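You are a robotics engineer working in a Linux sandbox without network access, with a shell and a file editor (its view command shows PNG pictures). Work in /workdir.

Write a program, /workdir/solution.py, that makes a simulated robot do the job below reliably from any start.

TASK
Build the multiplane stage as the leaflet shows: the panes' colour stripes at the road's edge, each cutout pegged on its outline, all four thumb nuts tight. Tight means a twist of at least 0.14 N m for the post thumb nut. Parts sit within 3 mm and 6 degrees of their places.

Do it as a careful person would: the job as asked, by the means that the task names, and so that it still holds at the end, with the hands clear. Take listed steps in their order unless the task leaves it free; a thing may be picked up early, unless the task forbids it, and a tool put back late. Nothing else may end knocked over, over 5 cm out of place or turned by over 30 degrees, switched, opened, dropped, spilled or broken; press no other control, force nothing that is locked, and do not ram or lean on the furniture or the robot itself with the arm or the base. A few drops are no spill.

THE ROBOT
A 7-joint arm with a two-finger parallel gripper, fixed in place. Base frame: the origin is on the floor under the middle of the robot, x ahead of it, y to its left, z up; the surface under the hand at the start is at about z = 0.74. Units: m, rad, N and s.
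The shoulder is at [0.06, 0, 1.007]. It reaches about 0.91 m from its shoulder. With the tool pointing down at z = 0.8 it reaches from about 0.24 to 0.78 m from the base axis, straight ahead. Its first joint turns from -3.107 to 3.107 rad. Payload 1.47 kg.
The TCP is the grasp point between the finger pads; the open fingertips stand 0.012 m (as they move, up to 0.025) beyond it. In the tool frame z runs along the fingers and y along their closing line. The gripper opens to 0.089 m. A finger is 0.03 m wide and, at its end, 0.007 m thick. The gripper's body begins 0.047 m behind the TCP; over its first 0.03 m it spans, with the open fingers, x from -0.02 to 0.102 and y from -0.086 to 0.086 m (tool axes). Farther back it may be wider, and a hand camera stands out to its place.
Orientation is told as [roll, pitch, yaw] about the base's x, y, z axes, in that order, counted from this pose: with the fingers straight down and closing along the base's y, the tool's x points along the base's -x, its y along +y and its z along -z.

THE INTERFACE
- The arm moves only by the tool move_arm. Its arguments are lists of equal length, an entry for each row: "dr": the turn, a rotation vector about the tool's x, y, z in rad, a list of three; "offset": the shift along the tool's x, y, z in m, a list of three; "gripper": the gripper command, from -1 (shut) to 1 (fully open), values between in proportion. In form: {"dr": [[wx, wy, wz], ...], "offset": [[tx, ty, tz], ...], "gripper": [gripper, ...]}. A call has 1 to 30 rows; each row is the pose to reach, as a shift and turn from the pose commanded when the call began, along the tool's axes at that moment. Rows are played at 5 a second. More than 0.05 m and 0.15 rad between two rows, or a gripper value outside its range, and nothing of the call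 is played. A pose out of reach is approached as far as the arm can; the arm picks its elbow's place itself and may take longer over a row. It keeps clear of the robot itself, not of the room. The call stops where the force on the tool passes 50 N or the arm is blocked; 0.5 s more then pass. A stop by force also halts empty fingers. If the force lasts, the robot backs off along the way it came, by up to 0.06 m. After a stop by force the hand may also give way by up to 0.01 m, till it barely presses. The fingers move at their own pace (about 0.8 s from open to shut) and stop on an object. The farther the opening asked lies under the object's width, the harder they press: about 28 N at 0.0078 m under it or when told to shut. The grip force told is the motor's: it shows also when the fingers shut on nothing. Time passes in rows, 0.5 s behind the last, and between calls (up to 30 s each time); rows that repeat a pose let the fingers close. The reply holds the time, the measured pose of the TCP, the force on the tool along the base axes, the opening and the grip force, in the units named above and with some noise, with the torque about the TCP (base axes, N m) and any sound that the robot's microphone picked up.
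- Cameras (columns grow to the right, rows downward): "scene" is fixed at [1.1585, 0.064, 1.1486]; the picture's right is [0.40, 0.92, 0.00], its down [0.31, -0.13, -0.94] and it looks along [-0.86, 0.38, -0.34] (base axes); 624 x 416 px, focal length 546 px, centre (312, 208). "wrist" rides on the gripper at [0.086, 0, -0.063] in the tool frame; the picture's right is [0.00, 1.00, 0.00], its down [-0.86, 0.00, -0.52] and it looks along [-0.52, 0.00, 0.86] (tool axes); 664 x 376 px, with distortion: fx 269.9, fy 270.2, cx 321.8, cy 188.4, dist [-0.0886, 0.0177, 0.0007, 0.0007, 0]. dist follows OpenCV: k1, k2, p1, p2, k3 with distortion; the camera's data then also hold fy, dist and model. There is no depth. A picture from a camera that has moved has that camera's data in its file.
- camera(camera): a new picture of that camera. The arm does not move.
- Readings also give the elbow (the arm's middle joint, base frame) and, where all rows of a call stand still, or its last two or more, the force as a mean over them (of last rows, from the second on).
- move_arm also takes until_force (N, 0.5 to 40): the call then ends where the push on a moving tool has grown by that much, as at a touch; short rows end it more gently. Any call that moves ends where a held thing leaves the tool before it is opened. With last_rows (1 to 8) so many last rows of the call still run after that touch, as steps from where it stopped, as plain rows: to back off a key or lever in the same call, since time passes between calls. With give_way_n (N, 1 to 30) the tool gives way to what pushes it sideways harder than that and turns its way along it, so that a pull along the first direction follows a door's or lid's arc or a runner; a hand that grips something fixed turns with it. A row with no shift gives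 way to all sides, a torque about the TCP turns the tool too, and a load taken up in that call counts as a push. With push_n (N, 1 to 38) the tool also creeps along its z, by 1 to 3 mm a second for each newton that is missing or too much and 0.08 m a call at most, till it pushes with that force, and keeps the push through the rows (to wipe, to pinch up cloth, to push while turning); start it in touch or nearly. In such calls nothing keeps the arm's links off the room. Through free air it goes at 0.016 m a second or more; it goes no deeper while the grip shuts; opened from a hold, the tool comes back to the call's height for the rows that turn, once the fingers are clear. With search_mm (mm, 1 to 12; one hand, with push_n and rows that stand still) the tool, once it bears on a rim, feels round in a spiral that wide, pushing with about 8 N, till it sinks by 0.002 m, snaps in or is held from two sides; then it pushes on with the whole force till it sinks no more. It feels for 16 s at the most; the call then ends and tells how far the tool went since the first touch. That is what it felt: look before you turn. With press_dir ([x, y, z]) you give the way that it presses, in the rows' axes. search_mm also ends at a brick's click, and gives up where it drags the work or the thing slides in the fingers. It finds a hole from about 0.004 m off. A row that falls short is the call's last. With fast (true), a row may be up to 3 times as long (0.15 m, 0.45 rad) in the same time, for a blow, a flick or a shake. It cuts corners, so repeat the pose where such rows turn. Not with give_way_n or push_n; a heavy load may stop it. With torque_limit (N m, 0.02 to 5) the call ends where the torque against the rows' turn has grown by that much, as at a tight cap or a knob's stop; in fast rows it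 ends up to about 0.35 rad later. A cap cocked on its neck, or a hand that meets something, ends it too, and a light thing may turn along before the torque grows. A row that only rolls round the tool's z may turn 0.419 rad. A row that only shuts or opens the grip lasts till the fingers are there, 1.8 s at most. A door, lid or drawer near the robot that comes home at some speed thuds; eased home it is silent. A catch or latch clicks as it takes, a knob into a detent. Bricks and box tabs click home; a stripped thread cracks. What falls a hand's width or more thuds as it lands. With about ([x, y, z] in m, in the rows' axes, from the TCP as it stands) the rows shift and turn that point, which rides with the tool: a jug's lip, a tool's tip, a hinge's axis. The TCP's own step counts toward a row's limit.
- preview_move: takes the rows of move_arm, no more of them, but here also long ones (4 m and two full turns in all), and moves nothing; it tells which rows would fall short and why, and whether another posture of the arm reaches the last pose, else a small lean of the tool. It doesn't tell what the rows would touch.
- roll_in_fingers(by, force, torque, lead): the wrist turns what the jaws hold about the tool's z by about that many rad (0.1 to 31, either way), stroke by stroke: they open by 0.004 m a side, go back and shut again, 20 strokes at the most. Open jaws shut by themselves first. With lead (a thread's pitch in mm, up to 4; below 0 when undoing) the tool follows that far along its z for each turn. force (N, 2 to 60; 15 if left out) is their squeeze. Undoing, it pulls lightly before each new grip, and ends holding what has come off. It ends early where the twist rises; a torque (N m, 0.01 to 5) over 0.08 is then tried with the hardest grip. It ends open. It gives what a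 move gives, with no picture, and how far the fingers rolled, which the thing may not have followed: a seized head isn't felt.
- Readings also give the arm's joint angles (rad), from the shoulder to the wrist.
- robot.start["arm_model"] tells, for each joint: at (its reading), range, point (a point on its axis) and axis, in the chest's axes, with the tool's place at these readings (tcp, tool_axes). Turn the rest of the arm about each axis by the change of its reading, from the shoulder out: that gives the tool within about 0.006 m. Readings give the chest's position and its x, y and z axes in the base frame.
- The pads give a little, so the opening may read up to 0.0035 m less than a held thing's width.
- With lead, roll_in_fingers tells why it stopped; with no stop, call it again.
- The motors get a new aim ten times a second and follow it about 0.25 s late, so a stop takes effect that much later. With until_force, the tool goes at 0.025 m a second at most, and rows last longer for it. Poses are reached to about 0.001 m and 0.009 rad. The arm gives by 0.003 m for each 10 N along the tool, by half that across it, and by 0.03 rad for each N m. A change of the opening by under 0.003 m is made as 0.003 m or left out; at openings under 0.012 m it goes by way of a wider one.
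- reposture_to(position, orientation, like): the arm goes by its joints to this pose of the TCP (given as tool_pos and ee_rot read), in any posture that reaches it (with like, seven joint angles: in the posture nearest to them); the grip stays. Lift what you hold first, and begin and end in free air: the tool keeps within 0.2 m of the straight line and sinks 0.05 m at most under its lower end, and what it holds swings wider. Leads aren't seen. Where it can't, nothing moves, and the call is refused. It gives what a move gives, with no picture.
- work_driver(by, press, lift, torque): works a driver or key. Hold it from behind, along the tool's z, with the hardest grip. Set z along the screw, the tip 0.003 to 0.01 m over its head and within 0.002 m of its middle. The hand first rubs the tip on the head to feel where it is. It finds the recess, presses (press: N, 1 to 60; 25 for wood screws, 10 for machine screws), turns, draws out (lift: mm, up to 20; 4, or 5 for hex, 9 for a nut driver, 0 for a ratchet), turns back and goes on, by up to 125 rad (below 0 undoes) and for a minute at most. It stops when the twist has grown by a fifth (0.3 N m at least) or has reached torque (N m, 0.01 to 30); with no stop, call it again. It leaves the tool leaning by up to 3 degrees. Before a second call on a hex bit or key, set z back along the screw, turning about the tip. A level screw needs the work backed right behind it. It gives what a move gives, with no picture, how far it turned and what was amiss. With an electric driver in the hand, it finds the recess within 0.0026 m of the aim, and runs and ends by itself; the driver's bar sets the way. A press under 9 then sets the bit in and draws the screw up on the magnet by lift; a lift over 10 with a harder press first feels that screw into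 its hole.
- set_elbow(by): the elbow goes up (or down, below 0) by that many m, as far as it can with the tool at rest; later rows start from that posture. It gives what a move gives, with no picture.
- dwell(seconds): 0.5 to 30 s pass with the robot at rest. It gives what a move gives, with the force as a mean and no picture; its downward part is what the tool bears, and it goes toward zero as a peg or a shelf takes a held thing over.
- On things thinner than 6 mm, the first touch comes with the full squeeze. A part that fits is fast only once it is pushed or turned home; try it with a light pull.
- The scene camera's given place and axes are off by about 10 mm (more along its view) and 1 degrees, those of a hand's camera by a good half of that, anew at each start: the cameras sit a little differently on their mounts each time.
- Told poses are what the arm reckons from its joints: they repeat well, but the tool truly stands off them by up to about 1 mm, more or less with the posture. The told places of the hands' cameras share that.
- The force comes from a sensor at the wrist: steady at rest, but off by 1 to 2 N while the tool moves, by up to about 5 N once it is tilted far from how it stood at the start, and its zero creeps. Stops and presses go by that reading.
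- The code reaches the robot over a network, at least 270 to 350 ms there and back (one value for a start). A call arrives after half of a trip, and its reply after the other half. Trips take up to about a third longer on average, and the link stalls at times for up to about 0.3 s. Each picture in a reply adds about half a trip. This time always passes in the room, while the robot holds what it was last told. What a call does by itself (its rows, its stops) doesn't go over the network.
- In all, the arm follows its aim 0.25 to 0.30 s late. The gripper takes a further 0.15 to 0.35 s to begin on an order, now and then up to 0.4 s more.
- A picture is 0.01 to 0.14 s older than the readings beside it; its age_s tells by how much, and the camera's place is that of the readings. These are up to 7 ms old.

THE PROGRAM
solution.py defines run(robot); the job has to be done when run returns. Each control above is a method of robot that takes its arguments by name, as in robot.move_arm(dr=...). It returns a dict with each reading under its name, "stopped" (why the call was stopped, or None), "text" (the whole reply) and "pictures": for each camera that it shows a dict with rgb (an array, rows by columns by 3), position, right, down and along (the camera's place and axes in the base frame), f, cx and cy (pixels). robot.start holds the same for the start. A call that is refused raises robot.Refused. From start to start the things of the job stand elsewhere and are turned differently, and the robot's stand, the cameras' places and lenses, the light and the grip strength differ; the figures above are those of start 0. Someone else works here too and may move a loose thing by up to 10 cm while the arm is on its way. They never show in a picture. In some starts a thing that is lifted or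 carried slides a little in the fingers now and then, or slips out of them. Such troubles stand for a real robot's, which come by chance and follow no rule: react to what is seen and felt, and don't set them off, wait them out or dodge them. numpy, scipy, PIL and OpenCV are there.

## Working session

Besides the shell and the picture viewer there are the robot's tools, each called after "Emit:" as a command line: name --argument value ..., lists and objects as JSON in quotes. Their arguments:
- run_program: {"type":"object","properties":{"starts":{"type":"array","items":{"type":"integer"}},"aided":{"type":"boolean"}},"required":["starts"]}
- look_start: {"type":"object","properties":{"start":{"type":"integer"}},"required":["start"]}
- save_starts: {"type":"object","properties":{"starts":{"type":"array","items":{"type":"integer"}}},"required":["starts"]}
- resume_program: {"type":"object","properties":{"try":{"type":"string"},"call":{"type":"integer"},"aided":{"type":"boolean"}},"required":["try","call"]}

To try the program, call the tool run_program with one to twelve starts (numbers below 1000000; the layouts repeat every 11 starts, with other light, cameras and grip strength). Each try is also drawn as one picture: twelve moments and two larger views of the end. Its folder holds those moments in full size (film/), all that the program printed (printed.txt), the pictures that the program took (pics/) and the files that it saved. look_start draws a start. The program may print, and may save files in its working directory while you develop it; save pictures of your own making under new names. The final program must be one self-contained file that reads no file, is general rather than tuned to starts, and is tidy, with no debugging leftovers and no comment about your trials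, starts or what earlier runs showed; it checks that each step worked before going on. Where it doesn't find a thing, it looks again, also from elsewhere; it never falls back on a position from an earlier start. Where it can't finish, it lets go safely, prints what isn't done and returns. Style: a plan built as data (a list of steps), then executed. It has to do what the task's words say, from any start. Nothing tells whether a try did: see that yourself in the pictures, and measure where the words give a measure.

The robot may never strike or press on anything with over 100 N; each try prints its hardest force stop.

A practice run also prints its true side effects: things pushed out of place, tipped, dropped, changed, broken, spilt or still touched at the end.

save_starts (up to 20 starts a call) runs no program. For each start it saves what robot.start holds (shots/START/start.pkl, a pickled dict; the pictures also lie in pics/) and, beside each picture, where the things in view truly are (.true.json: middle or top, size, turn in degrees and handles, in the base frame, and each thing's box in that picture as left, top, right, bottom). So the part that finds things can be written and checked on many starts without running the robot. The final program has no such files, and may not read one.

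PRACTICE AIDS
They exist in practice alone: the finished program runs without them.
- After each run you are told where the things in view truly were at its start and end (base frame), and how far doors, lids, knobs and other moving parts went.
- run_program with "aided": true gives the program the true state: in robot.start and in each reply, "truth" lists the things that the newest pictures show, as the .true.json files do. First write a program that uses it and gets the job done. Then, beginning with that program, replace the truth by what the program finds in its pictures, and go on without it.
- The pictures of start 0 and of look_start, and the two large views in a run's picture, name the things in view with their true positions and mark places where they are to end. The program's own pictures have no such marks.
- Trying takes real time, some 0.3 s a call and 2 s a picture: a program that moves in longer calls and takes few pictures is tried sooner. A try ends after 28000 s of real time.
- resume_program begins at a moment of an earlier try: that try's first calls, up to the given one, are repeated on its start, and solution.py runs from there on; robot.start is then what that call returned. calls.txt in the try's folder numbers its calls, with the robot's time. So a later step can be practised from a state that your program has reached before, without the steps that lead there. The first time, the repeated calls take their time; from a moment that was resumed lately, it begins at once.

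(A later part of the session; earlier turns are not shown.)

```bash
cd /workdir; cat src/40_world* src/50_grips*
```

```text
# ---------------------------------------------------------------- what stands where

BLOCK_HEIGHT = 8 * MM
LEAFLET_FOOT, LEAFLET_LEAN = 0.115, 62 * DEG
ROOM, LEAST_ROOM = 6 * MM, 1.5 * MM


class Part:
    """A part of the kit. `seat` is its place on the stage once it is built in."""

    def __init__(self, shape, T, seat=None):
        self.shape, self.T, self.seat, self.pegs_known = shape, T, seat, not shape.hides_pegs

    @property
    def points(self):
        return apply(self.T, self.shape.body)


class World:
    """The stage, the parts and the ground, as they were last seen, and where which grips have failed."""

    def __init__(self, stage):
        self.stage, self.parts, self.failures = stage, [], []
        self.ground, self.mat = np.zeros((0, 3)), np.zeros((0, 3))

    @property
    def built(self):
        return [part for part in self.parts if part.seat is not None]

    @property
    def loose(self):
        return [part for part in self.parts if part.seat is None]

    def move_stage(self, stage):
        self.stage = stage
        for part in self.built:
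            part.T = stage @ part.seat

    def chart_ground(self, search):
        """Maps the table, the mat, and the wooden blocks on which panes and cutouts wait."""
        chart = search.chart(MAT_Z)
        green = ndimage.binary_opening(chart.layer("mat") > 100, iterations=3)
        labels = ndimage.label(green)[0]
        cells = np.argwhere(green & (np.bincount(labels.ravel())[labels] > 800))[:, ::-1]
        if len(cells) < 5000:
            raise Trouble("the mat was not found")
        outline = np.rint(cv2.boxPoints(cv2.minAreaRect(cells.astype(np.float32)))).astype(np.int32)
        mat = cv2.fillConvexPoly(np.zeros(green.shape, np.uint8), outline, 1) > 0
        xy = chart.points[..., :2]
        solid = [part.points[:, :2] for part in self.parts if part.shape.kind != "pane"]
        covered = cKDTree(np.vstack(solid + [apply(self.stage, SHAPES["base"].body)[:, :2]])).query(xy)[0] < 5 * MM
        wood = search.chart(MAT_Z + BLOCK_HEIGHT).layer("wood") > 80
        blocks = ndimage.binary_opening(wood & ndimage.binary_erosion(mat, iterations=4) & ~covered, np.ones((2, 2)))
        self.ground = np.dstack([xy, np.where(mat, MAT_Z, TABLE_Z) + blocks * BLOCK_HEIGHT]).reshape(-1, 3)
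        self.mat = self.ground[ndimage.binary_erosion(mat, iterations=2).ravel()]

    def block(self, T, shape):
        """Notes that something stands where the shape would lie at this pose."""
        self.ground = np.vstack([self.ground, apply(raised(T, 0.01), shape.body)])

    def levels(self, shape, anywhere):
        """The heights at which the top of a loose part is likely to be, or may be at all."""
        grounds = [MAT_Z + BLOCK_HEIGHT] if shape.kind == "pane" else [MAT_Z + MM, TABLE_Z + MM]
        if anywhere:
            grounds += [MAT_Z + 0.015, MAT_Z + 0.03] + [part.T[2, 3] for part in self.built if part.shape.kind == "pane"][-1:]
            grounds += [self.stage[2, 3] + POST_HEIGHT * MM] * (shape.kind != "cutout")
        return [ground + shape.height for ground in grounds]

    def after(self, steps):
        """The world as it will be when these steps are done."""
        world, names = copy.copy(self), [step.part for step in steps]
        world.parts = self.built + [part for part in self.loose
                                    if names.count(part.shape.name) < sum(other.shape is part.shape for other in self.loose)]
        for step in steps:
            world.parts.append(Part(SHAPES[step.part], self.stage @ seat_of(step), seat_of(step)))
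        return world

    def intrusion(self, T, boxes=BODY_BOXES):
        """How far boxes that ride with the pose reach into the room where the leaflet may lean."""
        wall = self.stage @ pose((0, LEAFLET_FOOT, 0), (LEAFLET_LEAN, 0, 0))
        return max(0.0, -lowest(inv(wall) @ T, boxes))

    def obstacles(self, near, without=None):
        """Points on all that stands about a place."""
        points = [self.ground[np.abs(self.ground[:, :2] - near[:2]).max(1) < 0.14],
                  apply(self.stage, SHAPES["base"].body)] + [part.points for part in self.parts if part is not without]
        points = np.vstack(points)
        return points[np.linalg.norm(points[:, :2] - near[:2], axis=1) < 0.3]


def gap_to(T, boxes, points):
    """How near boxes that ride with the pose come to the points, up to ROOM."""
    local = apply(inv(T), points)
    local = local[((local > boxes[:, 0].min(0) - ROOM) & (local < boxes[:, 1].max(0) + ROOM)).all(1), None]
    outside = np.maximum(boxes[:, 0] - local, local - boxes[:, 1])
    return np.linalg.norm(np.maximum(outside, 0), axis=2).min(initial=ROOM)


def hand_gap(poses, opening, points):
    """How near the hand comes to the points at any of the poses. What stays under it doesn't count."""
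    fingers, gap = finger_boxes(opening), ROOM
    for T in poses:
        beside = points[points[:, 2] > lowest(T, fingers) - 1.2 * MM]
        gap = min(gap, gap_to(T, fingers, beside), gap_to(T, BODY_BOXES, beside))
        if gap < LEAST_ROOM:
            break
    return gap


def crowding(gap):
    """What a gap adds to the cost of a way of doing something."""
    return np.inf if gap < LEAST_ROOM else 4 * (1 - gap / ROOM) ** 2 + (1 - gap / ROOM)


# ---------------------------------------------------------------- choosing grips

RELEASE_GAP, STANDOFF = 7 * MM, 0.04
EASY, DISC_TIP = 5.0, 21 * DEG
Way = namedtuple("Way", "grasp flip lean depth gap shift skew roll level")


class Grip:
    """A way to take a part that lies at T. `tool` is the tool's pose for it, `opening` that of the
    fingers on their way in, and `holds` are the poses that the part may then have in the tool:
    skewed fingers turn it into line as they shut."""

    def __init__(self, way, T):
        grasp, lean, roll = way.grasp, way.lean, way.roll
        self.way, self.width, self.lift = way, grasp.width, UP
        self.opening = grasp.width / np.cos(way.skew) + 0.034 * abs(np.tan(way.skew)) + way.depth * abs(np.sin(roll)) + way.gap
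        from_corner = min(FINGER_WIDTH / 2, 0.3 * way.depth / max(abs(np.sin(lean)), 1e-6))
        contact = np.array([np.sign(lean) * (from_corner - FINGER_WIDTH / 2) + way.shift, 0, tip_reach(grasp.width)])
        sunk = (way.depth - (from_corner + np.sign(lean) * way.shift) * abs(np.sin(lean))
                - (grasp.width / 2 + 7 * MM) * abs(np.sin(roll)))
        frame = flat(*(apply(T, grasp.point) - apply(flat(0, 0, 0, yaw_of(T)), grasp.point)), yaw_of(T)) if way.level else T
        yaw = grasp.angle + (way.flip - 0.5) * np.pi
        self.tool, *aligned = (frame @ pose(grasp.point - sunk * UP - axes @ contact, axes) for axes in (
            tool_axes(yaw + way.skew, lean, roll), tool_axes(yaw, lean, roll), tool_axes(yaw, lean)))
        self.holds = [inv(tool) @ T for tool in aligned[:2 if roll else 1]]


def ways_to_grip(shape, fetching):
    """The ways to grip a shape as (cost, way), the cheapest first. A part that is only fetched to
    a better place may be taken more steeply and askew."""
    leans = {"riser": [0, 10, 20, 30], "pane": [0, 10, 20], "cutout": [0, 10, 20, 30, 40], "nut": [0, 5, 8, 11]}[shape.kind]
    lean_cost = 1 / 2 if shape.kind == "nut" and not fetching else 1 / 12
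    depths = {1.0: 0, 0.72: {"pane": 3.0, "nut": 0.3}.get(shape.kind, 1.5)}
    shifts, skews, rolls, levels = [0], [0], [0], [False]
    if fetching:
        leans = [0, 10, 20, 30, 40, 47, 54, 60]
        if shape.kind == "nut":
            shifts = [0, 8, -8]
        elif shape.kind == "pane":
            skews = [0, 10, -10, 20, -20]
        elif shape.kind == "riser":
            depths, skews, rolls = {1.2: 0, 1.0: 0.5}, [0, 15, -15, 30, -30, 45, -45], [0, 10, -10, 20, -20]
        else:
            depths, levels = {2.0: 0.5, 1.6: 0.5, 1.3: 0.5, 1.0: 0, 0.72: 1.5}, [False, True]
    ways = []
    for grasp, flip, lean, depth, gap, shift, skew, roll, level in itertools.product(
            shape.grasps, (0, 1), leans + [-lean for lean in leans[1:5]], depths, (12, 7), shifts, skews, rolls, levels):
        cost = (grasp.cost / (3 if fetching else 1) + abs(lean) * lean_cost + (lean / 40) ** 2 + 0.2 * (lean < 0) + depths[depth]
                + 0.1 * (gap < 12) + abs(shift) / 8 + abs(skew) * shape.radius / 0.9 + abs(roll) / 3 + level * (1 + 3 * (depth < 1.2)))
        ways.append((cost, Way(grasp, flip, lean * DEG, grasp.depth * depth, gap * MM, shift * MM, skew * DEG, roll * DEG, level)))
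    return sorted(ways, key=lambda way: way[0])


def backed_off(T, by):
    return T @ flat(0, 0, -by)


class Site:
    """The surroundings of a place, with what it costs to work there."""

    def __init__(self, world, part, T):
        self.world, self.shape, self.T, self.known = world, part.shape, T, {}
        self.others, self.own = world.obstacles(T[:3, 3], part), apply(T, part.shape.body)

    def strain(self, tool):
        """The cost of a tool pose near the end of the arm's range, or near the leaflet."""
        spare, twist = wrist_pose(tool)
        if spare < 3 * MM or abs(twist) > 2.55 or tool[2, 2] > -0.4:
            return np.inf
        return (max(0, 1 - spare / 0.015) + max(0, abs(twist) - 2.0) + 0.05 * abs(twist)
                + 200 * self.world.intrusion(tool))

    def taking(self, grip):
        """The cost of taking the part with a grip; also settles the direction of its lift."""
        tool = grip.tool
        cost = self.strain(tool)
        if cost < np.inf:
            way_in = [backed_off(tool, by) for by in (0, 0.01, 0.025, STANDOFF)]
            cost += crowding(hand_gap(way_in, grip.opening, np.vstack([self.others, self.own])))
        if cost == np.inf:
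            return cost
        overhead, lifts = self.others[self.others[:, 2] > self.own[:, 2].max() + 8 * MM], []
        for direction in (UP, -tool[:3, 2]):
            shifts = [6 * MM * UP + by * direction for by in (0, 0.015, 0.03, 0.05, 0.08)]
            gap = min(hand_gap([tool] + [nudged(tool, shift) for shift in shifts], grip.width, self.others),
                      hand_gap([nudged(way_in[-1], by * direction) for by in (0.02, 0.045)], grip.opening, self.others),
                      *(gap_to(nudged(self.T, shift), self.shape.bounds, overhead) for shift in shifts))
            lifts.append((crowding(gap), len(lifts), direction))
        extra, _, grip.lift = min(lifts)
        return cost + extra

    def lowering(self, tool, width, entry):
        """The cost of lowering the tool to a pose from over the entry height, and of opening it there."""
        key = (np.round(tool, 3) + 0.0).tobytes()
            cost = self.strain(tool) + self.strain(raised(tool, entry + 5 * MM))
            if cost < np.inf:
                way_down = [raised(tool, by) for by in (0, 0.008, 0.02, 0.035, 0.055)]
                cost += crowding(min(hand_gap(way_down, width + RELEASE_GAP, self.others), hand_gap([tool], width, self.others)))
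            self.known[key] = cost

    def seating(self, hold, width, entry):
        """The cheapest (cost, yaw) at which the part, held at `hold`, goes into its seat here."""
        folds = self.shape.folds or 24
        return min((self.lowering(self.T @ flat(0, 0, 0, yaw) @ inv(hold), width, entry), yaw)
                   for yaw in 2 * np.pi * np.arange(folds) / folds)


def choose_grip(world, part, step=None, T=None, limit=np.inf, seat=None):
    """The cheapest (cost, grip) that takes a part from T to its seat for the step; without a step,
    one that only fetches it."""
    site, best = Site(world, part, part.T if T is None else T), (limit, None)
    seat = seat or step and Site(world, part, world.stage @ seat_of(step))
    for cost, way in ways_to_grip(part.shape, step is None):
        if cost >= best[0]:
            break
        if step and part.shape.kind == "nut" and way.lean and can_reach(raised(seat.T, 0.035) @ pose(turn=FINGERS_DOWN), 3 * MM, np.pi):
            continue
        grip = Grip(way, site.T)
        cost += sum(1 + 2 * (failed.flip == way.flip and failed.lean == way.lean) for place, failed in world.failures
                    if failed.grasp is way.grasp and np.linalg.norm(place - site.T[:3, 3]) < 0.015)
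        cost += site.taking(grip)
        if step and cost < best[0]:
            cost += seat.seating(grip.holds[0], grip.width, entry_of(step))[0]
        if cost < best[0]:
            best = cost, grip
    return best


def resting_places(world, part, hold):
    """Poses at which a part could be set down for a new grip: a pane on the tips of the posts,
    beside its holes, and other parts on the open mat. A cutout stays tipped as it is, and a disc is
    tipped so that it falls over its pegs and shows their line."""
    shape = part.shape
    if shape.kind == "pane":
        return [world.stage @ flat(x, 0, POST_HEIGHT * MM + shape.height, yaw) for yaw in (0, np.pi) for x in (-0.012, 0.012)]
    lying = flat(0, 0, 0, -yaw_of(part.T)) @ pose(turn=part.T[:3, :3]) if shape.kind == "cutout" else np.eye(4)
    if shape.hides_pegs:
        lying = pose(turn=(DISC_TIP, 0, 0)) @ flat(0, 0, 0, 0 if part.pegs_known else -np.arctan2(hold[1, 1], hold[1, 0]))
    lying = raised(lying, -apply(lying, shape.body)[:, 2].min())
    things = np.vstack([world.ground[world.ground[:, 2] > MAT_Z + MM], apply(world.stage, SHAPES["base"].body)]
                       + [other.points for other in world.parts if other is not part])
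    things, mat, places = cKDTree(things[:, :2]), cKDTree(world.mat[:, :2]), []
    middles = world.mat[::11]
    for middle in middles[things.query(middles[:, :2])[0] > 17 * MM]:
        for turn in np.arange(0, {"cutout": 360, "riser": 180, "nut": 1}[shape.kind], 45) * DEG:
            T = flat(*middle[:2], MAT_Z, yaw_of(world.stage) + turn) @ lying
            footprint = apply(T, shape.body[::5])[:, :2]
            room = things.query(footprint)[0].min()
            if room > 7 * MM and mat.query(footprint)[0].max() < CELL:
                places.append((np.linalg.norm(middle[:2] - world.stage[:2, 3]) - 12 * min(room, 0.025), T))
    return [T for _, T in sorted(places, key=lambda place: place[0])]


def choose_rest(world, part, hold, width, step, later):
    """Where to set down a part that is held at `hold`, so that in the world `later` it can be taken
    to its seat."""
    seat, best, passed = Site(later, part, later.stage @ seat_of(step)), (np.inf, None), []
    for T in resting_places(world, part, hold):
        if any(np.abs(difference(T, other) / (0.02, 0.02, 1, 9, 9, 0.3)).max() < 1 for other in passed):
            continue
        cost, yaw = Site(world, part, T).seating(hold, width, 0)
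        if cost < EASY:
            passed.append(T)
            T = T @ flat(0, 0, 0, yaw)
            cost += choose_grip(later, part, step, resting(part.shape, T), limit=min(best[0], 2 * EASY), seat=seat)[0]
            best = min(best, (cost, T), key=lambda place: place[0])
        if best[0] < 1 + len(passed) / 6:
            break
    return best[1]
```

```bash
cd /workdir; cat src/60_scout*; cat dev/devlog.py dev/ed.py dev/lg.sh
```

```text
# ---------------------------------------------------------------- getting about and looking

STAGE_Z = MAT_Z + PLATE_THICKNESS * MM
SAFE_Z = STAGE_Z + 0.118
# Rounds of places on the stage to look at, each with the hand's turn; the later ones only when a part is missing.
SURVEY = [([(0, .03), (-.27, .03), (-.28, -.12), (-.05, -.12), (.17, -.12), (.39, -.12), (.29, .03)], -90),
          ([(.45, 0), (.4, -.2), (.13, -.2), (.1, .02), (-.1, .02), (-.13, -.2), (-.4, -.2), (-.45, 0)], -130)]
WATCHED_MIDDLE, WATCHED_SIZE = flat(0, -0.07, 0), (1.25, 0.6)
# How a load may have slid between the pads: mm along the tool's x and z, and its turn.
SLIDES = [(0, 0, 0), (0, 4, 0), (4, 0, 0), (-4, 0, 0), (0, 0, 0.12), (0, 0, -0.12), (0, 3, 0.3), (0, 3, -0.3)]


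class Scout:
    """Takes the hand about over the table, and keeps the world as its camera sees it."""

    def __init__(self, robot):
        self.arm, self.world = Arm(robot), World(None)
        self.held = self.hold = None

    def headroom(self, T):
        """How far the hand and its load are, at a tool pose, over the height at which they clear everything."""
        low = lowest(T, np.vstack([finger_boxes(self.arm.width), BODY_BOXES]))
        return (min(low, lowest(T @ self.hold, self.held.shape.bounds)) if self.held else low) - SAFE_Z

    def aloft(self, T, direction=UP):
        return drawn_in(nudged(T, direction * max(0, -self.headroom(T)) / direction[2]))

    def go(self, *goals, **options):
        stop = self.arm.move(*goals, **options)
        if stop:
            raise Trouble(stop)

    def rise(self, direction=UP, step=0.025):
        if self.headroom(self.arm.aim) < -3 * MM:
            self.go(self.aloft(self.arm.aim, direction), step=step)

    def travel(self, goal):
        """Goes up, over everything, and down to the goal."""
        self.rise()
        over = self.aloft(goal)
        for last_try in (False, True):
            way = between(self.arm.aim, over, self.hold[:3, 3] if self.held else (0, 0, 0))
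            stop = self.arm.move(*map(self.aloft, way), step=0.048)
            if stop and (last_try or stop != FELL_SHORT):
                raise Trouble(stop)
            self.arm.straighten()
            if not stop:
                break
        if np.linalg.norm(difference(self.arm.aim, goal)) > 1.5 * MM:
            self.go(goal, step=0.02)

    def look_at(self, point, yaw, distance=0.3, lean=20 * DEG):
        self.travel(self.aloft(overlook(point, yaw, lean, distance)))
        return self.arm.look()

    def masked(self, view, parts, without=None):
        """The view without what the load and these parts hide."""
        if self.held and self.held is not without:
            view = view.hidden_by(view.tool @ self.hold, self.held.shape.boxes)
        for part in parts:
            if part is not without and part is not self.held:
                view = view.hidden_by(part.T, part.shape.boxes)
        return view

    def find_stage(self):
        """Finds the stage's base, first where the pictures at hand show it and then all round."""
        base, arm = SHAPES["base"], self.arm
        hints = [place for view in (View(arm.robot.start["pictures"]["scene"]), arm.first_view)
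                 for place in Search([view], flat(*view.on_level(view.centre, STAGE_Z)), (1.2, 1.2)).find(base, STAGE_Z, 1)]
        places = [T[:3, 3] for _, T in sorted(hints, key=lambda place: -place[0])]
        places += [apply(flat(*SHOULDER[:2], STAGE_Z, angle * DEG), (0.55, 0, 0)) for angle in (80, 40, 0, -40, -80, -120, 120)]
        for place in places:
            view = self.look_at(place, bearing(place) - np.pi)
            for score, T in Search([view], flat(*place), (0.8, 0.8)).find(base, STAGE_Z, 1):
                log("stage hint", score, T)
                if score > 0.28:
                    views = [self.look_at(T[:3, 3], bearing(T[:3, 3]) + turn * DEG, 0.23, lean * DEG)
                             for turn, lean in ((90, 20), (135, -10), (225, -10), (270, 20))]
                    if self.calibrate(T, views + [view], (16, 16, 12, 12, 8, 6, 4, 3, 2, 2, 2)):
                        return views
        raise Trouble("the stage's base was not found")

    def calibrate(self, T, views, reaches):
        """Fits the base, and with it the camera's mount; tells whether that worked."""
        fit = fit_edges(SHAPES["base"].edges, T, views, (0.02, 0.02, 3 * MM, 0.001, 0.001, 0.1), reaches,
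                        eye_sigma=[6 * MM] * 3 + [0.012] * 3)
        log("calibrate", fit.score, fit.T, difference(self.arm.eye, np.eye(4)) * 1000)
        if fit.score > DOUBTFUL:
            self.world.move_stage(fit.T)
        else:
            self.arm.eye[:] = np.eye(4)
        return fit.score > DOUBTFUL

    def look_round(self, places, turn):
        stage = self.world.stage
        return [self.look_at(apply(stage, (x, y, 0)), yaw_of(stage) + turn * DEG) for x, y in places]

    def first_survey(self):
        """Finds the stage, sets the camera's mount and brightness right, and finds the parts."""
        self.arm.unwind()
        close_views = self.find_stage()
        views = self.look_round(*SURVEY[0])
        if not self.calibrate(self.world.stage, close_views + views, (4, 3, 2, 2, 2)):
            raise Trouble("the stage's base was lost from sight")
        chart = Chart(views, self.world.stage @ flat(0, -0.065, MAT_Z - STAGE_Z), (0.66, 0.27))
        self.arm.gain = float(sum(PALETTE["mat"][0]) / np.median(chart.colours[chart.shown], axis=0).sum())
        for view in views:
            view.image = view.image * self.arm.gain
        self.find_parts(views)

    def survey(self):
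        """Finds the stage and all loose parts anew."""
        views = self.look_round(*SURVEY[0])
        self.relocate_stage(views)
        self.find_parts(views)

    def find_parts(self, views):
        """Picks the loose parts out of the views, and looks from elsewhere for those that are missing."""
        world = self.world
        world.parts = world.built
        wanted = Counter(SHAPES[step.part] for step in PLAN) - Counter(part.shape for part in world.built)
        for places, turn in [([], 0)] + SURVEY[1:]:
            views = views + self.look_round(places, turn)
            search = Search([self.masked(view, world.built) for view in views], world.stage @ WATCHED_MIDDLE, WATCHED_SIZE)
            for shape in sorted(wanted, key=lambda shape: -shape.radius):
                taken = [(part.shape, part.T) for part in world.parts]
                for fit in pick_out(search, shape, wanted[shape], world.levels(shape, bool(places)), taken):
                    world.parts.append(Part(shape, resting(shape, fit.T)))
                    wanted[shape] -= 1
                    log("found", shape.name, fit.merit, inv(world.stage) @ fit.T)
            wanted = +wanted
            if not wanted:
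                break
        log("missing", [shape.name for shape in wanted])
        world.chart_ground(search)

    def fit_stage(self, T, views, sigma, reaches):
        """Fits the base near T, through what is built on it."""
        built = [Part(part.shape, T @ part.seat) for part in self.world.built]
        return fit_edges(SHAPES["base"].edges, T, [self.masked(view, built) for view in views],
                         (sigma, sigma, 0.3 * MM, 0.001, 0.001, 5 * sigma), reaches)

    def follow_stage(self, view):
        """Takes up a small shift of the stage."""
        stage = self.world.stage
        fit = self.fit_stage(stage, [view], 1.5 * MM, (4, 3, 2, 2))
        log("stage", fit.score, fit.count, difference(fit.T, stage) * 1000)
        if fit.score < 0.3:
            raise Trouble("the stage isn't where it was")
        self.world.move_stage(fit.T)

    def relocate_stage(self, views):
        """Finds the stage again, wherever it may have been pushed."""
        stage = self.world.stage
        guesses = [stage] + [T for _, T in Search(views, stage, (0.55, 0.55)).find(SHAPES["base"], stage[2, 3], 3)]
        views = best_views(views, stage[:3, 3], 4)
        fits = [self.fit_stage(self.fit_stage(T, views, 8 * MM, (8, 6, 4, 3)).T, views, 2 * MM, (3, 2, 2)) for T in guesses]
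        fit = max(fits, key=lambda fit: fit.score)
        log("relocate", [round(fit.score, 2) for fit in fits], difference(fit.T, stage) * 1000)
        if fit.score < 0.3:
            raise Trouble("the stage was lost from sight")
        self.world.move_stage(fit.T)

    def refit(self, part, views, guesses=None):
        """Fits a loose part in close views. It has to lie about where it was thought to."""
        shape, views = part.shape, [self.masked(view, self.world.parts, part) for view in views]
        fit = sighting(shape, part.T, views, (3 * MM, 3 * MM, 1.5 * MM, 0.04, 0.04, 0.05), (7, 5, 4, 3, 2, 2))
        if fit.merit < CLEAR or guesses:
            log("refit first", fit.merit)
            fit = max(fit, examine(shape, guesses or [part.T], views, 12), key=lambda fit: fit.merit)
        log("refit", shape.name, fit.merit, fit.score, difference(fit.T, part.T) * 1000, "tilt", tilt_of(fit.T) / DEG)
        if fit.merit < DOUBTFUL:
            raise Trouble(f"the {shape.name} isn't where it was")
        part.T = resting(shape, fit.T)

    def refit_hold(self, view, holds):
        """Fits the load in the fingers, which may have slid there from one of the holds. The hand's
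        shadow spoils the colours, so only the edges count."""
        def best(holds, sigma, reaches):
            fits = [fit_edges(self.held.shape.edges, view.tool @ hold, [view], sigma, reaches, axes=view.tool[:3, :3]) for hold in holds]
            return max(fits, key=lambda fit: fit.score * min(1, fit.count / 15))

        fit = best(holds, (0.8 * MM, 0.6 * MM, 0.8 * MM, 0.012, 0.02, 0.012), (5, 4, 3, 2, 2))
        pads = flat(0, 0, tip_reach(self.arm.opening) - 4 * MM)
        slides = [pads @ pose((x * MM, 0, z * MM), (0, turn, 0)) @ inv(pads) @ holds[0] for x, z, turn in SLIDES]
        slid = best(slides[:1 if fit.score > 0.7 else None], (4 * MM, 1.5 * MM, 4 * MM, 0.04, 0.15, 0.04), (10, 8, 6, 4, 3, 2, 2))
        log("hold", fit.score, difference(inv(view.tool) @ fit.T, holds[0]) * 1000, "slid", slid.score, difference(inv(view.tool) @ slid.T, holds[0]) * 1000)
        fit = slid if slid.score > fit.score + 0.08 else fit
        if fit.score < 0.35:
            raise Trouble(f"the {self.held.shape.name} doesn't sit in the fingers as it should")
        self.hold = inv(view.tool) @ fit.T


import pickle, time as _time
_B = {}
def _fmt(x):
    if isinstance(x, np.ndarray) and x.shape == (4, 4):
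        return "<%.1f %.1f %.1f y%.1f t%.1f>" % (*(x[:3, 3] * 1000), yaw_of(x) / DEG, tilt_of(x) / DEG)
    if isinstance(x, np.ndarray):
        return "[" + " ".join("%.1f" % v for v in x) + "]"
    if isinstance(x, Grip):
        w = x.way
        return 'g%d,%d/%d f%d l%d d%.0f' % (w[0].point[0] * 1000, w[0].point[1] * 1000, w[0].angle / DEG, w.flip, round(w[2] / DEG), w[3] * 1000) + (' gap7' if w.gap < .01 else '') + ''.join(
            ' %s%d' % (n, round(v)) for n, v in (('sh', w.shift * 1000), ('sk', w.skew / DEG), ('ro', w.roll / DEG), ('lev', w.level)) if v) + ('' if x.lift is UP else ' axial')
    if isinstance(x, (float, np.floating)):
        return "%.3g" % x
    if isinstance(x, Step):
        return "%s(%d,%d)" % x[:3]
    return str(x).replace("\n", " | ")
def log(*a):
    b = _B.get("b")
    with open("log.txt", "a") as f:
        print("%4d p%d" % (b.arm.reading["clock"] if b else 0, _B.get("n", 0)), *map(_fmt, a), file=f)
    if a[0] == "TROUBLE":
        _B.setdefault("t", []).append(str(a[1])[:60])
def dev_start(b):
    _B.update(b=b, n=1, meta=[])
    look = b.arm.look
    def counted():
        v = look(); _B["n"] += 1; w = b.world
        _B["meta"].append(dict(n=_B["n"], clock=b.arm.reading["clock"], eye=b.arm.eye.copy(), gain=b.arm.gain, opening=b.arm.opening, stage=w.stage, held=b.held and b.held.shape.name, hold=b.hold,
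                               parts=[(p.shape.name, p.T, p.seat) for p in w.parts]))
        pickle.dump(_B["meta"], open("meta.pkl", "wb"))
        return v
    b.arm.look = counted
def dev_end(b):
    print("t", round(b.arm.reading["clock"]), "cpu", round(_time.process_time()), "troubles", _B.get("t"))
import glob
def sub(f,a,b):
    f=glob.glob(f'/workdir/src/{f}*')[0]; t=open(f).read(); assert t.count(a)==1,(f,a,t.count(a)); open(f,'w').write(t.replace(a,b))
def cut(f,a,z,b):
    """replace from a up to (not including) z"""
    f=glob.glob(f'/workdir/src/{f}*')[0]; t=open(f).read(); assert t.count(a)==1,(f,a,t.count(a)); i=t.index(a); j=t.index(z,i+1) if z else len(t); open(f,'w').write(t[:i]+b+t[j:])
#!/bin/bash
# lg.sh run from to [pattern] : log lines between two clock times
awk -v a=$2 -v b=$3 '$1>=a && $1<=b' /workdir/runs/$1/log.txt | grep -E "${4:-.}" | grep -v " found " | sed -e 's/clock.*ft_force/F/; s/| chest position[^|]*| chest axes[^|]*//' | cut -c1-${W:-150}
```

```bash
cd /workdir; cat src/70_build*
```

```text
# ---------------------------------------------------------------- building

HOVER = 3 * MM
TIGHT, TWIST, PITCH = 0.14, 0.22, 1.0
ATTEMPTS = 7


def guide_points(shape):
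    """The holes or pegs by which a part finds its seat."""
    if shape.kind == "cutout":
        return np.c_[shape.pegs * MM, np.full(2, -shape.height)]
    xs, ys = {"pane": (POST_X, POST_Y), "riser": (0, POST_Y), "nut": (0, 0)}[shape.kind]
    return np.array([(x * MM, y * MM, -shape.height) for x in (-xs, xs) for y in (-ys, ys)])


def probes(shape):
    """Offsets from its seat at which to offer a part, till it goes in."""
    turns = [flat(0, 0, 0, turn * DEG) for turn in (12, -12, 24, -24) if shape.hides_pegs]
    return [np.eye(4)] * 2 + turns + [flat(*xy, 0) for xy in circle(0, 0, 1.4 * MM, count=6)[[0, 3, 1, 4, 2, 5]]]


class Builder(Scout):
    """Carries out the steps of the plan."""

    def __init__(self, robot):
        super().__init__(robot)
        self.remaining, self.source = list(PLAN), None

    # ---- taking and letting go

    def take(self, part, grip):
        """Picks a part up, looking at it twice on the way in and once in the fingers."""
        arm, shape = self.arm, part.shape
        log("TAKE", shape.name, inv(self.world.stage) @ part.T, grip)
        arm.width = min(FULL_OPENING, grip.opening)
        self.travel(self.aloft(nudged(backed_off(grip.tool, STANDOFF), 0.05 * grip.lift), grip.lift))
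        views = []
        for standoff in (STANDOFF, 0.025):
            views.append(arm.look())
            self.refit(part, views)
            grip = Grip(grip.way, part.T)
            if Site(self.world, part, part.T).taking(grip) == np.inf:
                raise Rethink(f"the {shape.name} lies otherwise than it seemed")
            self.go(backed_off(grip.tool, standoff), step=0.025)
        self.world.failures.append((part.T[:3, 3], grip.way))
        if arm.slide(grip.tool[:3, 3] - arm.aim[:3, 3], 4, 4 * MM):
            short = (grip.tool[:3, 3] - arm.T[:3, 3]) @ grip.tool[:3, 2]
            log("approach stopped", short * 1000)
            self.go(backed_off(arm.aim, MM if short < 1.5 * MM else STANDOFF), step=0.02)
            if short >= 1.5 * MM:
                raise Trouble(f"something is in the way of the {shape.name}")
        miss = inv(arm.T) @ grip.tool
        arm.set_opening(0)
        log("gripped", arm.opening, grip.width, difference(miss, np.eye(4)) * 1000)
        if not -4.5 * MM < arm.opening - grip.width < 3 * MM:
            arm.set_opening(min(FULL_OPENING, grip.opening))
            self.go(backed_off(arm.aim, STANDOFF), step=0.02)
            raise Trouble(f"the grip on the {shape.name} failed")
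        holds = [nudged(miss @ hold, (0, -miss[1, 3], 0)) for hold in grip.holds]
        self.held, self.hold, self.source = part, holds[0], part.T
        self.go(raised(arm.aim, 6 * MM), step=3 * MM)
        self.rise(grip.lift)
        self.refit_hold(arm.look(), holds)
        self.world.failures.pop()

    def let_go(self, gap=RELEASE_GAP):
        """Opens the fingers a little and draws them away upwards."""
        arm, part = self.arm, self.held
        part.T = arm.T @ self.hold
        arm.set_opening(min(FULL_OPENING, arm.opening + MM + gap))
        self.held = None
        self.go(raised(arm.aim, 0.015), step=5 * MM)
        self.rise()

    def lower(self, by, force, step):
        """Lowers the load till it bears on something; tells whether it does."""
        arm = self.arm
        bottom = arm.aim[2, 3] - by
        while arm.aim[2, 3] > bottom + 0.5 * MM:
            before = arm.T[2, 3]
            stopped = arm.slide((0, 0, bottom - arm.aim[2, 3]), force, step)
            log("lower", stopped, (arm.T[2, 3] - bottom) * 1000, np.array(arm.reading["ft_force"]), arm.reading["ft_torque"])
            if arm.opening < 3 * MM:
                raise Trouble(f"the {self.held.shape.name} slipped out of the fingers")
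            if not stopped or before - arm.T[2, 3] < 0.5 * MM:
                return stopped
        return False

    def put_down(self, T):
        """Sets the load down at a pose on the table; tells whether the place was free."""
        arm = self.arm
        log("PUT DOWN", inv(self.world.stage) @ T)
        tool = T @ inv(self.hold)
        self.travel(raised(tool, 0.035))
        self.lower(0.027, 3, 5 * MM) or self.lower(0.013, 2, 1.5 * MM)
        log("put down at", (arm.T[2, 3] - tool[2, 3]) * 1000)
        if arm.T[2, 3] - tool[2, 3] > 6 * MM:
            self.world.block(T, self.held.shape)
            self.rise()
            return False
        self.go(raised(arm.aim, 0.5 * MM))
        self.let_go()
        return True

    # ---- moving a part to where it can be taken better

    def outlook(self, part):
        """The step in which a part will be built in, and the world as it will be by then."""
        index = [step.part for step in self.remaining].index(part.shape.name)
        return self.remaining[index], self.world.after(self.remaining[:index])

    def fetch(self, part):
        """Moves a part to a place from which it can be taken to its seat."""
        world, shape = self.world, part.shape
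        grip = choose_grip(world, part)[1]
        if not grip:
            return self.make_room(part)
        place = choose_rest(world, part, grip.holds[0], grip.width, *self.outlook(part))
        if place is None:
            raise Trouble(f"there's no place to set the {shape.name} down")
        self.take(part, grip)
        self.set_aside(place)
        part.T = resting(shape, part.T)
        self.refit(part, [self.arm.look(), self.look_at(part.T[:3, 3], tool_yaw(self.arm.aim) + 0.5, 0.2)],
                   postures(shape, part.T) if shape.kind == "cutout" else None)
        if shape.hides_pegs and not part.pegs_known and tilt_of(part.T) < 0.2:
            part.T = part.T @ flat(0, 0, 0, np.pi / 2)
        part.pegs_known = True

    def set_aside(self, place=None):
        """Sets the load down at the place or, if that won't do, at another."""
        world, part, width = self.world, self.held, self.arm.opening
        for _ in range(4):
            if place is None or Site(world, part, place).lowering(place @ inv(self.hold), width, 0) == np.inf:
                place = choose_rest(world, part, self.hold, width, *self.outlook(part))
            if self.put_down(self.source if place is None else place):
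                return
            place = None
        raise Trouble(f"there's no place to set the {part.shape.name} down")

    def make_room(self, part):
        """Moves away the nearest of the loose things that hem a part in."""
        near = cKDTree(part.points)
        gaps = {other: near.query(other.points)[0].min() for other in self.world.loose if other is not part}
        for other in sorted(gaps, key=gaps.get):
            if gaps[other] < 0.05 and choose_grip(self.world, other)[1]:
                return self.fetch(other)
        raise Trouble(f"there's no way to grip the {part.shape.name}")

    def clear_the_way(self):
        """Fetches the parts that the growing stage would keep the hand from."""
        for part in self.world.loose:
            step, later = self.outlook(part)
            if (step is not self.remaining[0] and part.shape.kind != "pane"
                    and np.linalg.norm(part.T[:2, 3] - later.stage[:2, 3]) < 0.2
                    and not choose_grip(later, part, step, limit=EASY)[1]):
                self.fetch(part)

    # ---- seating

    def support(self, step, view):
        """The stage's frame as the step's part finds it: a cutout goes by the pane that it stands on."""
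        self.follow_stage(view)
        if SHAPES[step.part].kind != "cutout":
            return self.world.stage
        pane = [part for part in self.world.built if part.shape.kind == "pane"][-1]
        over = [part for part in self.world.built if part.seat[2, 3] > pane.seat[2, 3]]
        fit = fit_edges(pane.shape.edges, pane.T, [self.masked(view, over)], (MM, MM, 0.3 * MM, 0.002, 0.002, 0.01), (4, 3, 2, 2))
        log("pane", fit.score, difference(fit.T, pane.T) * 1000)
        return raised(fit.T, -pane.seat[2, 3])

    def insert(self, step):
        """Lowers the load into its seat, feeling round for it if need be; returns the seat."""
        arm, part, world = self.arm, self.held, self.world
        shape, entry, width = part.shape, entry_of(step), arm.opening
        site = Site(world, part, world.stage @ seat_of(step))
        cost, yaw = site.seating(self.hold, width, entry)
        if cost == np.inf:
            raise Trouble(f"the {shape.name} can't be seated as it is held")
        seat = seat_of(step) @ flat(0, 0, 0, yaw)
        log("INSERT", step, cost)
        self.travel(raised(world.stage @ seat, entry + 0.012) @ inv(self.hold))
        for probe in probes(shape):
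            view = arm.look()
            self.refit_hold(view, [self.hold])
            goal = self.support(step, view) @ seat @ probe
            if Site(world, part, goal).lowering(goal @ inv(self.hold), width, entry) == np.inf:
                log("probe skipped")
                continue
            hover = raised(goal, entry + HOVER) @ inv(self.hold)
            self.go(hover, step=0.01)
            error = arm.settle(hover, apply(self.hold, guide_points(shape)), 0.5 * MM if shape.kind == "nut" else 0.7 * MM, 4)
            log("settled", error * 1000)
            if self.press_home(shape, goal, entry):
                return seat
            self.go(raised(hover, 3 * MM), step=0.01)
        raise Trouble(f"the {shape.name} would not go into its seat")

    def press_home(self, shape, goal, entry):
        """Lowers the load from just over its entry; tells whether it got down to the goal."""
        def height():
            return (self.arm.T @ self.hold)[2, 3] - goal[2, 3]

        if shape.kind == "nut":
            return self.lower(HOVER + 4 * MM, 2, MM) and self.screw_down(goal)
        self.lower(HOVER + 7 * MM, 1.5 if shape.kind == "pane" else 2, MM)
        log("entered", (height() - entry) * 1000)
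        if height() > entry - 2.5 * MM:
            return False
        if height() > 7 * MM:
            self.lower(height() - 4 * MM, 5, 4 * MM)
        if height() > -0.5 * MM:
            self.lower(height() + 2.5 * MM, 4, 1.5 * MM)
        log("home", difference(self.arm.T @ self.hold, goal) * 1000)
        return height() < 2.2 * MM

    def screw_down(self, goal):
        """Turns the nut that stands on its post down till it is tight."""
        arm = self.arm
        log("nut on post", difference(arm.T @ self.hold, goal) * 1000)
        self.go(raised(arm.aim, 0.7 * MM))
        for _ in range(4):
            reply = arm.adopt(arm.robot.roll_in_fingers(by=12, force=15, torque=TWIST, lead=PITCH))
            arm.width = arm.opening
            log("roll", difference(arm.T @ self.hold, goal) * 1000, reply["text"])
            arm.look()  # dev
            if reply["stopped"]:
                break
        return True

    def is_seated(self, shape, seat, views):
        """Whether the views show such a part in this seat; gives the seat as it is seen, or None."""
        stage = self.world.stage
        views = [self.masked(view, [part for part in self.world.built if part.seat[2, 3] >= seat[2, 3] - MM]) for view in views]
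        fit = sighting(shape, stage @ seat, views, (1.5 * MM, 1.5 * MM, 0.7 * MM, 0.01, 0.01, 0.04), (5, 4, 3, 2, 2))
        seen = inv(stage) @ fit.T
        error = difference(seen, seat)
        log("seated?", shape.name, fit.merit, fit.score, error * 1000)
        if fit.merit > DOUBTFUL and np.linalg.norm(error[:3]) < 2.7 * MM and np.linalg.norm(error[3:]) < 5 * DEG:
            return flat(*seen[:2, 3], seat[2, 3], yaw_of(seen))
        return None

    def install(self, step):
        """Brings a part to its seat, by way of a better place if need be, and checks it there."""
        world = self.world
        for fetched in range(4):
            parts = [part for part in world.loose if part.shape.name == step.part]
            if not parts:
                raise Trouble(f"no {step.part} was found")
            (cost, grip), part = min(((choose_grip(world, part, step, limit=12), part) for part in parts), key=lambda choice: choice[0][0])
            log("STEP", step, cost)
            if grip and part.pegs_known and (cost < EASY or fetched or not choose_grip(world, part, limit=cost - 4)[1]):
                break
            self.fetch(part)
        else:
            raise Trouble(f"the {step.part} can't be taken to its seat")
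        self.take(part, grip)
        seat = self.insert(step)
        self.let_go()
        view = self.arm.look()
        part.seat = self.is_seated(part.shape, seat, [view])
        if part.seat is None:
            raise Trouble(f"the {step.part} doesn't sit in its seat")
        world.move_stage(world.stage)

    # ---- steps

    def recover(self):
        """Frees the hand and takes stock again."""
        arm = self.arm
        if self.held and arm.opening < 3 * MM:
            self.held = None
        self.rise()
        if self.held:
            self.set_aside()
        arm.width = FULL_OPENING
        self.survey()
        step = self.remaining[0]
        shape, seat = SHAPES[step.part], self.world.stage @ seat_of(step)
        if shape.kind != "nut":
            views = [self.look_at(seat[:3, 3], yaw_of(seat) + turn * DEG, 0.2) for turn in (-120, -60)]
            seen = self.is_seated(shape, seat_of(step), views)
            if seen is not None:
                self.world.parts = [part for part in self.world.parts if part.seat is not None or not overlap(shape, seat, part.shape, part.T)]
                self.world.parts.append(Part(shape, seat, seen))
                return True
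        return False

    def carry_out(self, step):
        """Does a step, and tries it again after any trouble."""
        trouble, fresh = None, len(self.remaining) == len(PLAN)
        for _ in range(ATTEMPTS):
            try:
                if trouble and not isinstance(trouble, Rethink):
                    fresh = True
                    if self.recover():
                        break
                if fresh:
                    self.clear_the_way()
                self.install(step)
                break
            except Trouble as new:
                trouble = new
                log("TROUBLE", new)
        else:
            raise trouble
        self.remaining.pop(0)

    def withdraw(self):
        """Sets down what is still held and takes the hand clear."""
        try:
            if self.held and self.arm.opening > 3 * MM:
                self.rise()
                self.set_aside(self.source)
            self.rise()
            self.arm.width = FULL_OPENING
            self.go(drawn_in(raised(self.arm.aim, 0.06)))
        except Trouble as trouble:
            print(f"The hand could not be taken clear: {trouble}.")


def run(robot):
    builder = Builder(robot)
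    dev_start(builder)  # dev
    try:
        builder.first_survey()
        for step in PLAN:
            builder.carry_out(step)
        print("The stage is built and its four nuts are tight.")
    except Trouble as trouble:
        print(f"Stopped, because {trouble}. Not done: {', '.join(step.part for step in builder.remaining)}.")
    builder.withdraw()
    dev_end(builder)  # dev
```

```bash
cd /workdir; for s in 44 46 48 49; do echo == $s; grep -E "TROUBLE" runs/013_start$s/log.txt | cut -c1-110; done; ls runs/013_start44 | head -20
```

```text
== 44
 448 p66 TROUBLE the medium riser can't be seated as it is held
 534 p78 TROUBLE the medium riser can't be seated as it is held
 873 p125 TROUBLE stopped in row 6: the held thing left the tool; the commanded pose is now the measured one
1026 p151 TROUBLE stopped in row 5: the held thing left the tool; the commanded pose is now the measured one
1648 p184 TROUBLE there's no way to grip the thumb nut
1679 p191 TROUBLE there's no way to grip the thumb nut
1713 p198 TROUBLE there's no way to grip the thumb nut
1752 p205 TROUBLE there's no way to grip the thumb nut
1809 p213 TROUBLE the thumb nut isn't where it was
1835 p220 TROUBLE there's no way to grip the thumb nut
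1875 p227 TROUBLE there's no way to grip the thumb nut
== 46
 197 p34 TROUBLE the thumb nut doesn't sit in the fingers as it should
 205 p34 TROUBLE the thumb nut slipped out of the fingers
 300 p51 TROUBLE there's no way to grip the thumb nut
 393 p68 TROUBLE there's no way to grip the thumb nut
 771 p118 TROUBLE the sun can't be seated as it is held
 938 p142 TROUBLE the sun lies otherwise than it seemed
 938 p142 TROUBLE there's no way to grip the thumb nut
1061 p161 TROUBLE the sun lies otherwise than it seemed
1312 p197 TROUBLE the house lies otherwise than it seemed
1352 p203 TROUBLE the low riser lies otherwise than it seemed
1385 p208 TROUBLE no low riser was found
1517 p227 TROUBLE the low riser lies otherwise than it seemed
1583 p233 TROUBLE the low riser lies otherwise than it seemed
1742 p257 TROUBLE stopped in row 4: the held thing left the tool; the commanded pose is now the measured one
2438 p297 TROUBLE there's no way to grip the thumb nut
2470 p304 TROUBLE there's no way to grip the thumb nut
2504 p311 TROUBLE there's no way to grip the thumb nut
2536 p318 TROUBLE there's no way to grip the thumb nut
2576 p325 TROUBLE there's no way to grip the thumb nut
2613 p332 TROUBLE there's no way to grip the thumb nut
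2647 p339 TROUBLE there's no way to grip the thumb nut
== 48
 123 p21 TROUBLE stopped in row 6: the held thing left the tool; the commanded pose is now the measured one
 186 p33 TROUBLE stopped in row 5: the held thing left the tool; the commanded pose is now the measured one
 455 p71 TROUBLE the blue pane doesn't sit in the fingers as it should
 684 p106 TROUBLE the cloud can't be seated as it is held
 796 p123 TROUBLE the medium riser can't be seated as it is held
 865 p135 TROUBLE the medium riser can't be seated as it is held
 935 p147 TROUBLE the medium riser can't be seated as it is held
1011 p167 TROUBLE the medium riser would not go into its seat
1092 p179 TROUBLE the medium riser can't be seated as it is held
1161 p191 TROUBLE the medium riser can't be seated as it is held
1233 p203 TROUBLE the medium riser can't be seated as it is held
== 49
 485 p79 TROUBLE the medium riser would not go into its seat
 565 p91 TROUBLE the medium riser can't be seated as it is held
 671 p106 TROUBLE the arm fell short
 725 p116 TROUBLE the arm fell short
 777 p126 TROUBLE the arm fell short
 832 p136 TROUBLE the arm fell short
 886 p146 TROUBLE the arm fell short
 938 p156 TROUBLE the arm fell short
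 992 p166 TROUBLE the arm fell short
calls.txt
film
film.png
log.txt
meta.pkl
pics
printed.txt
solution.py
```

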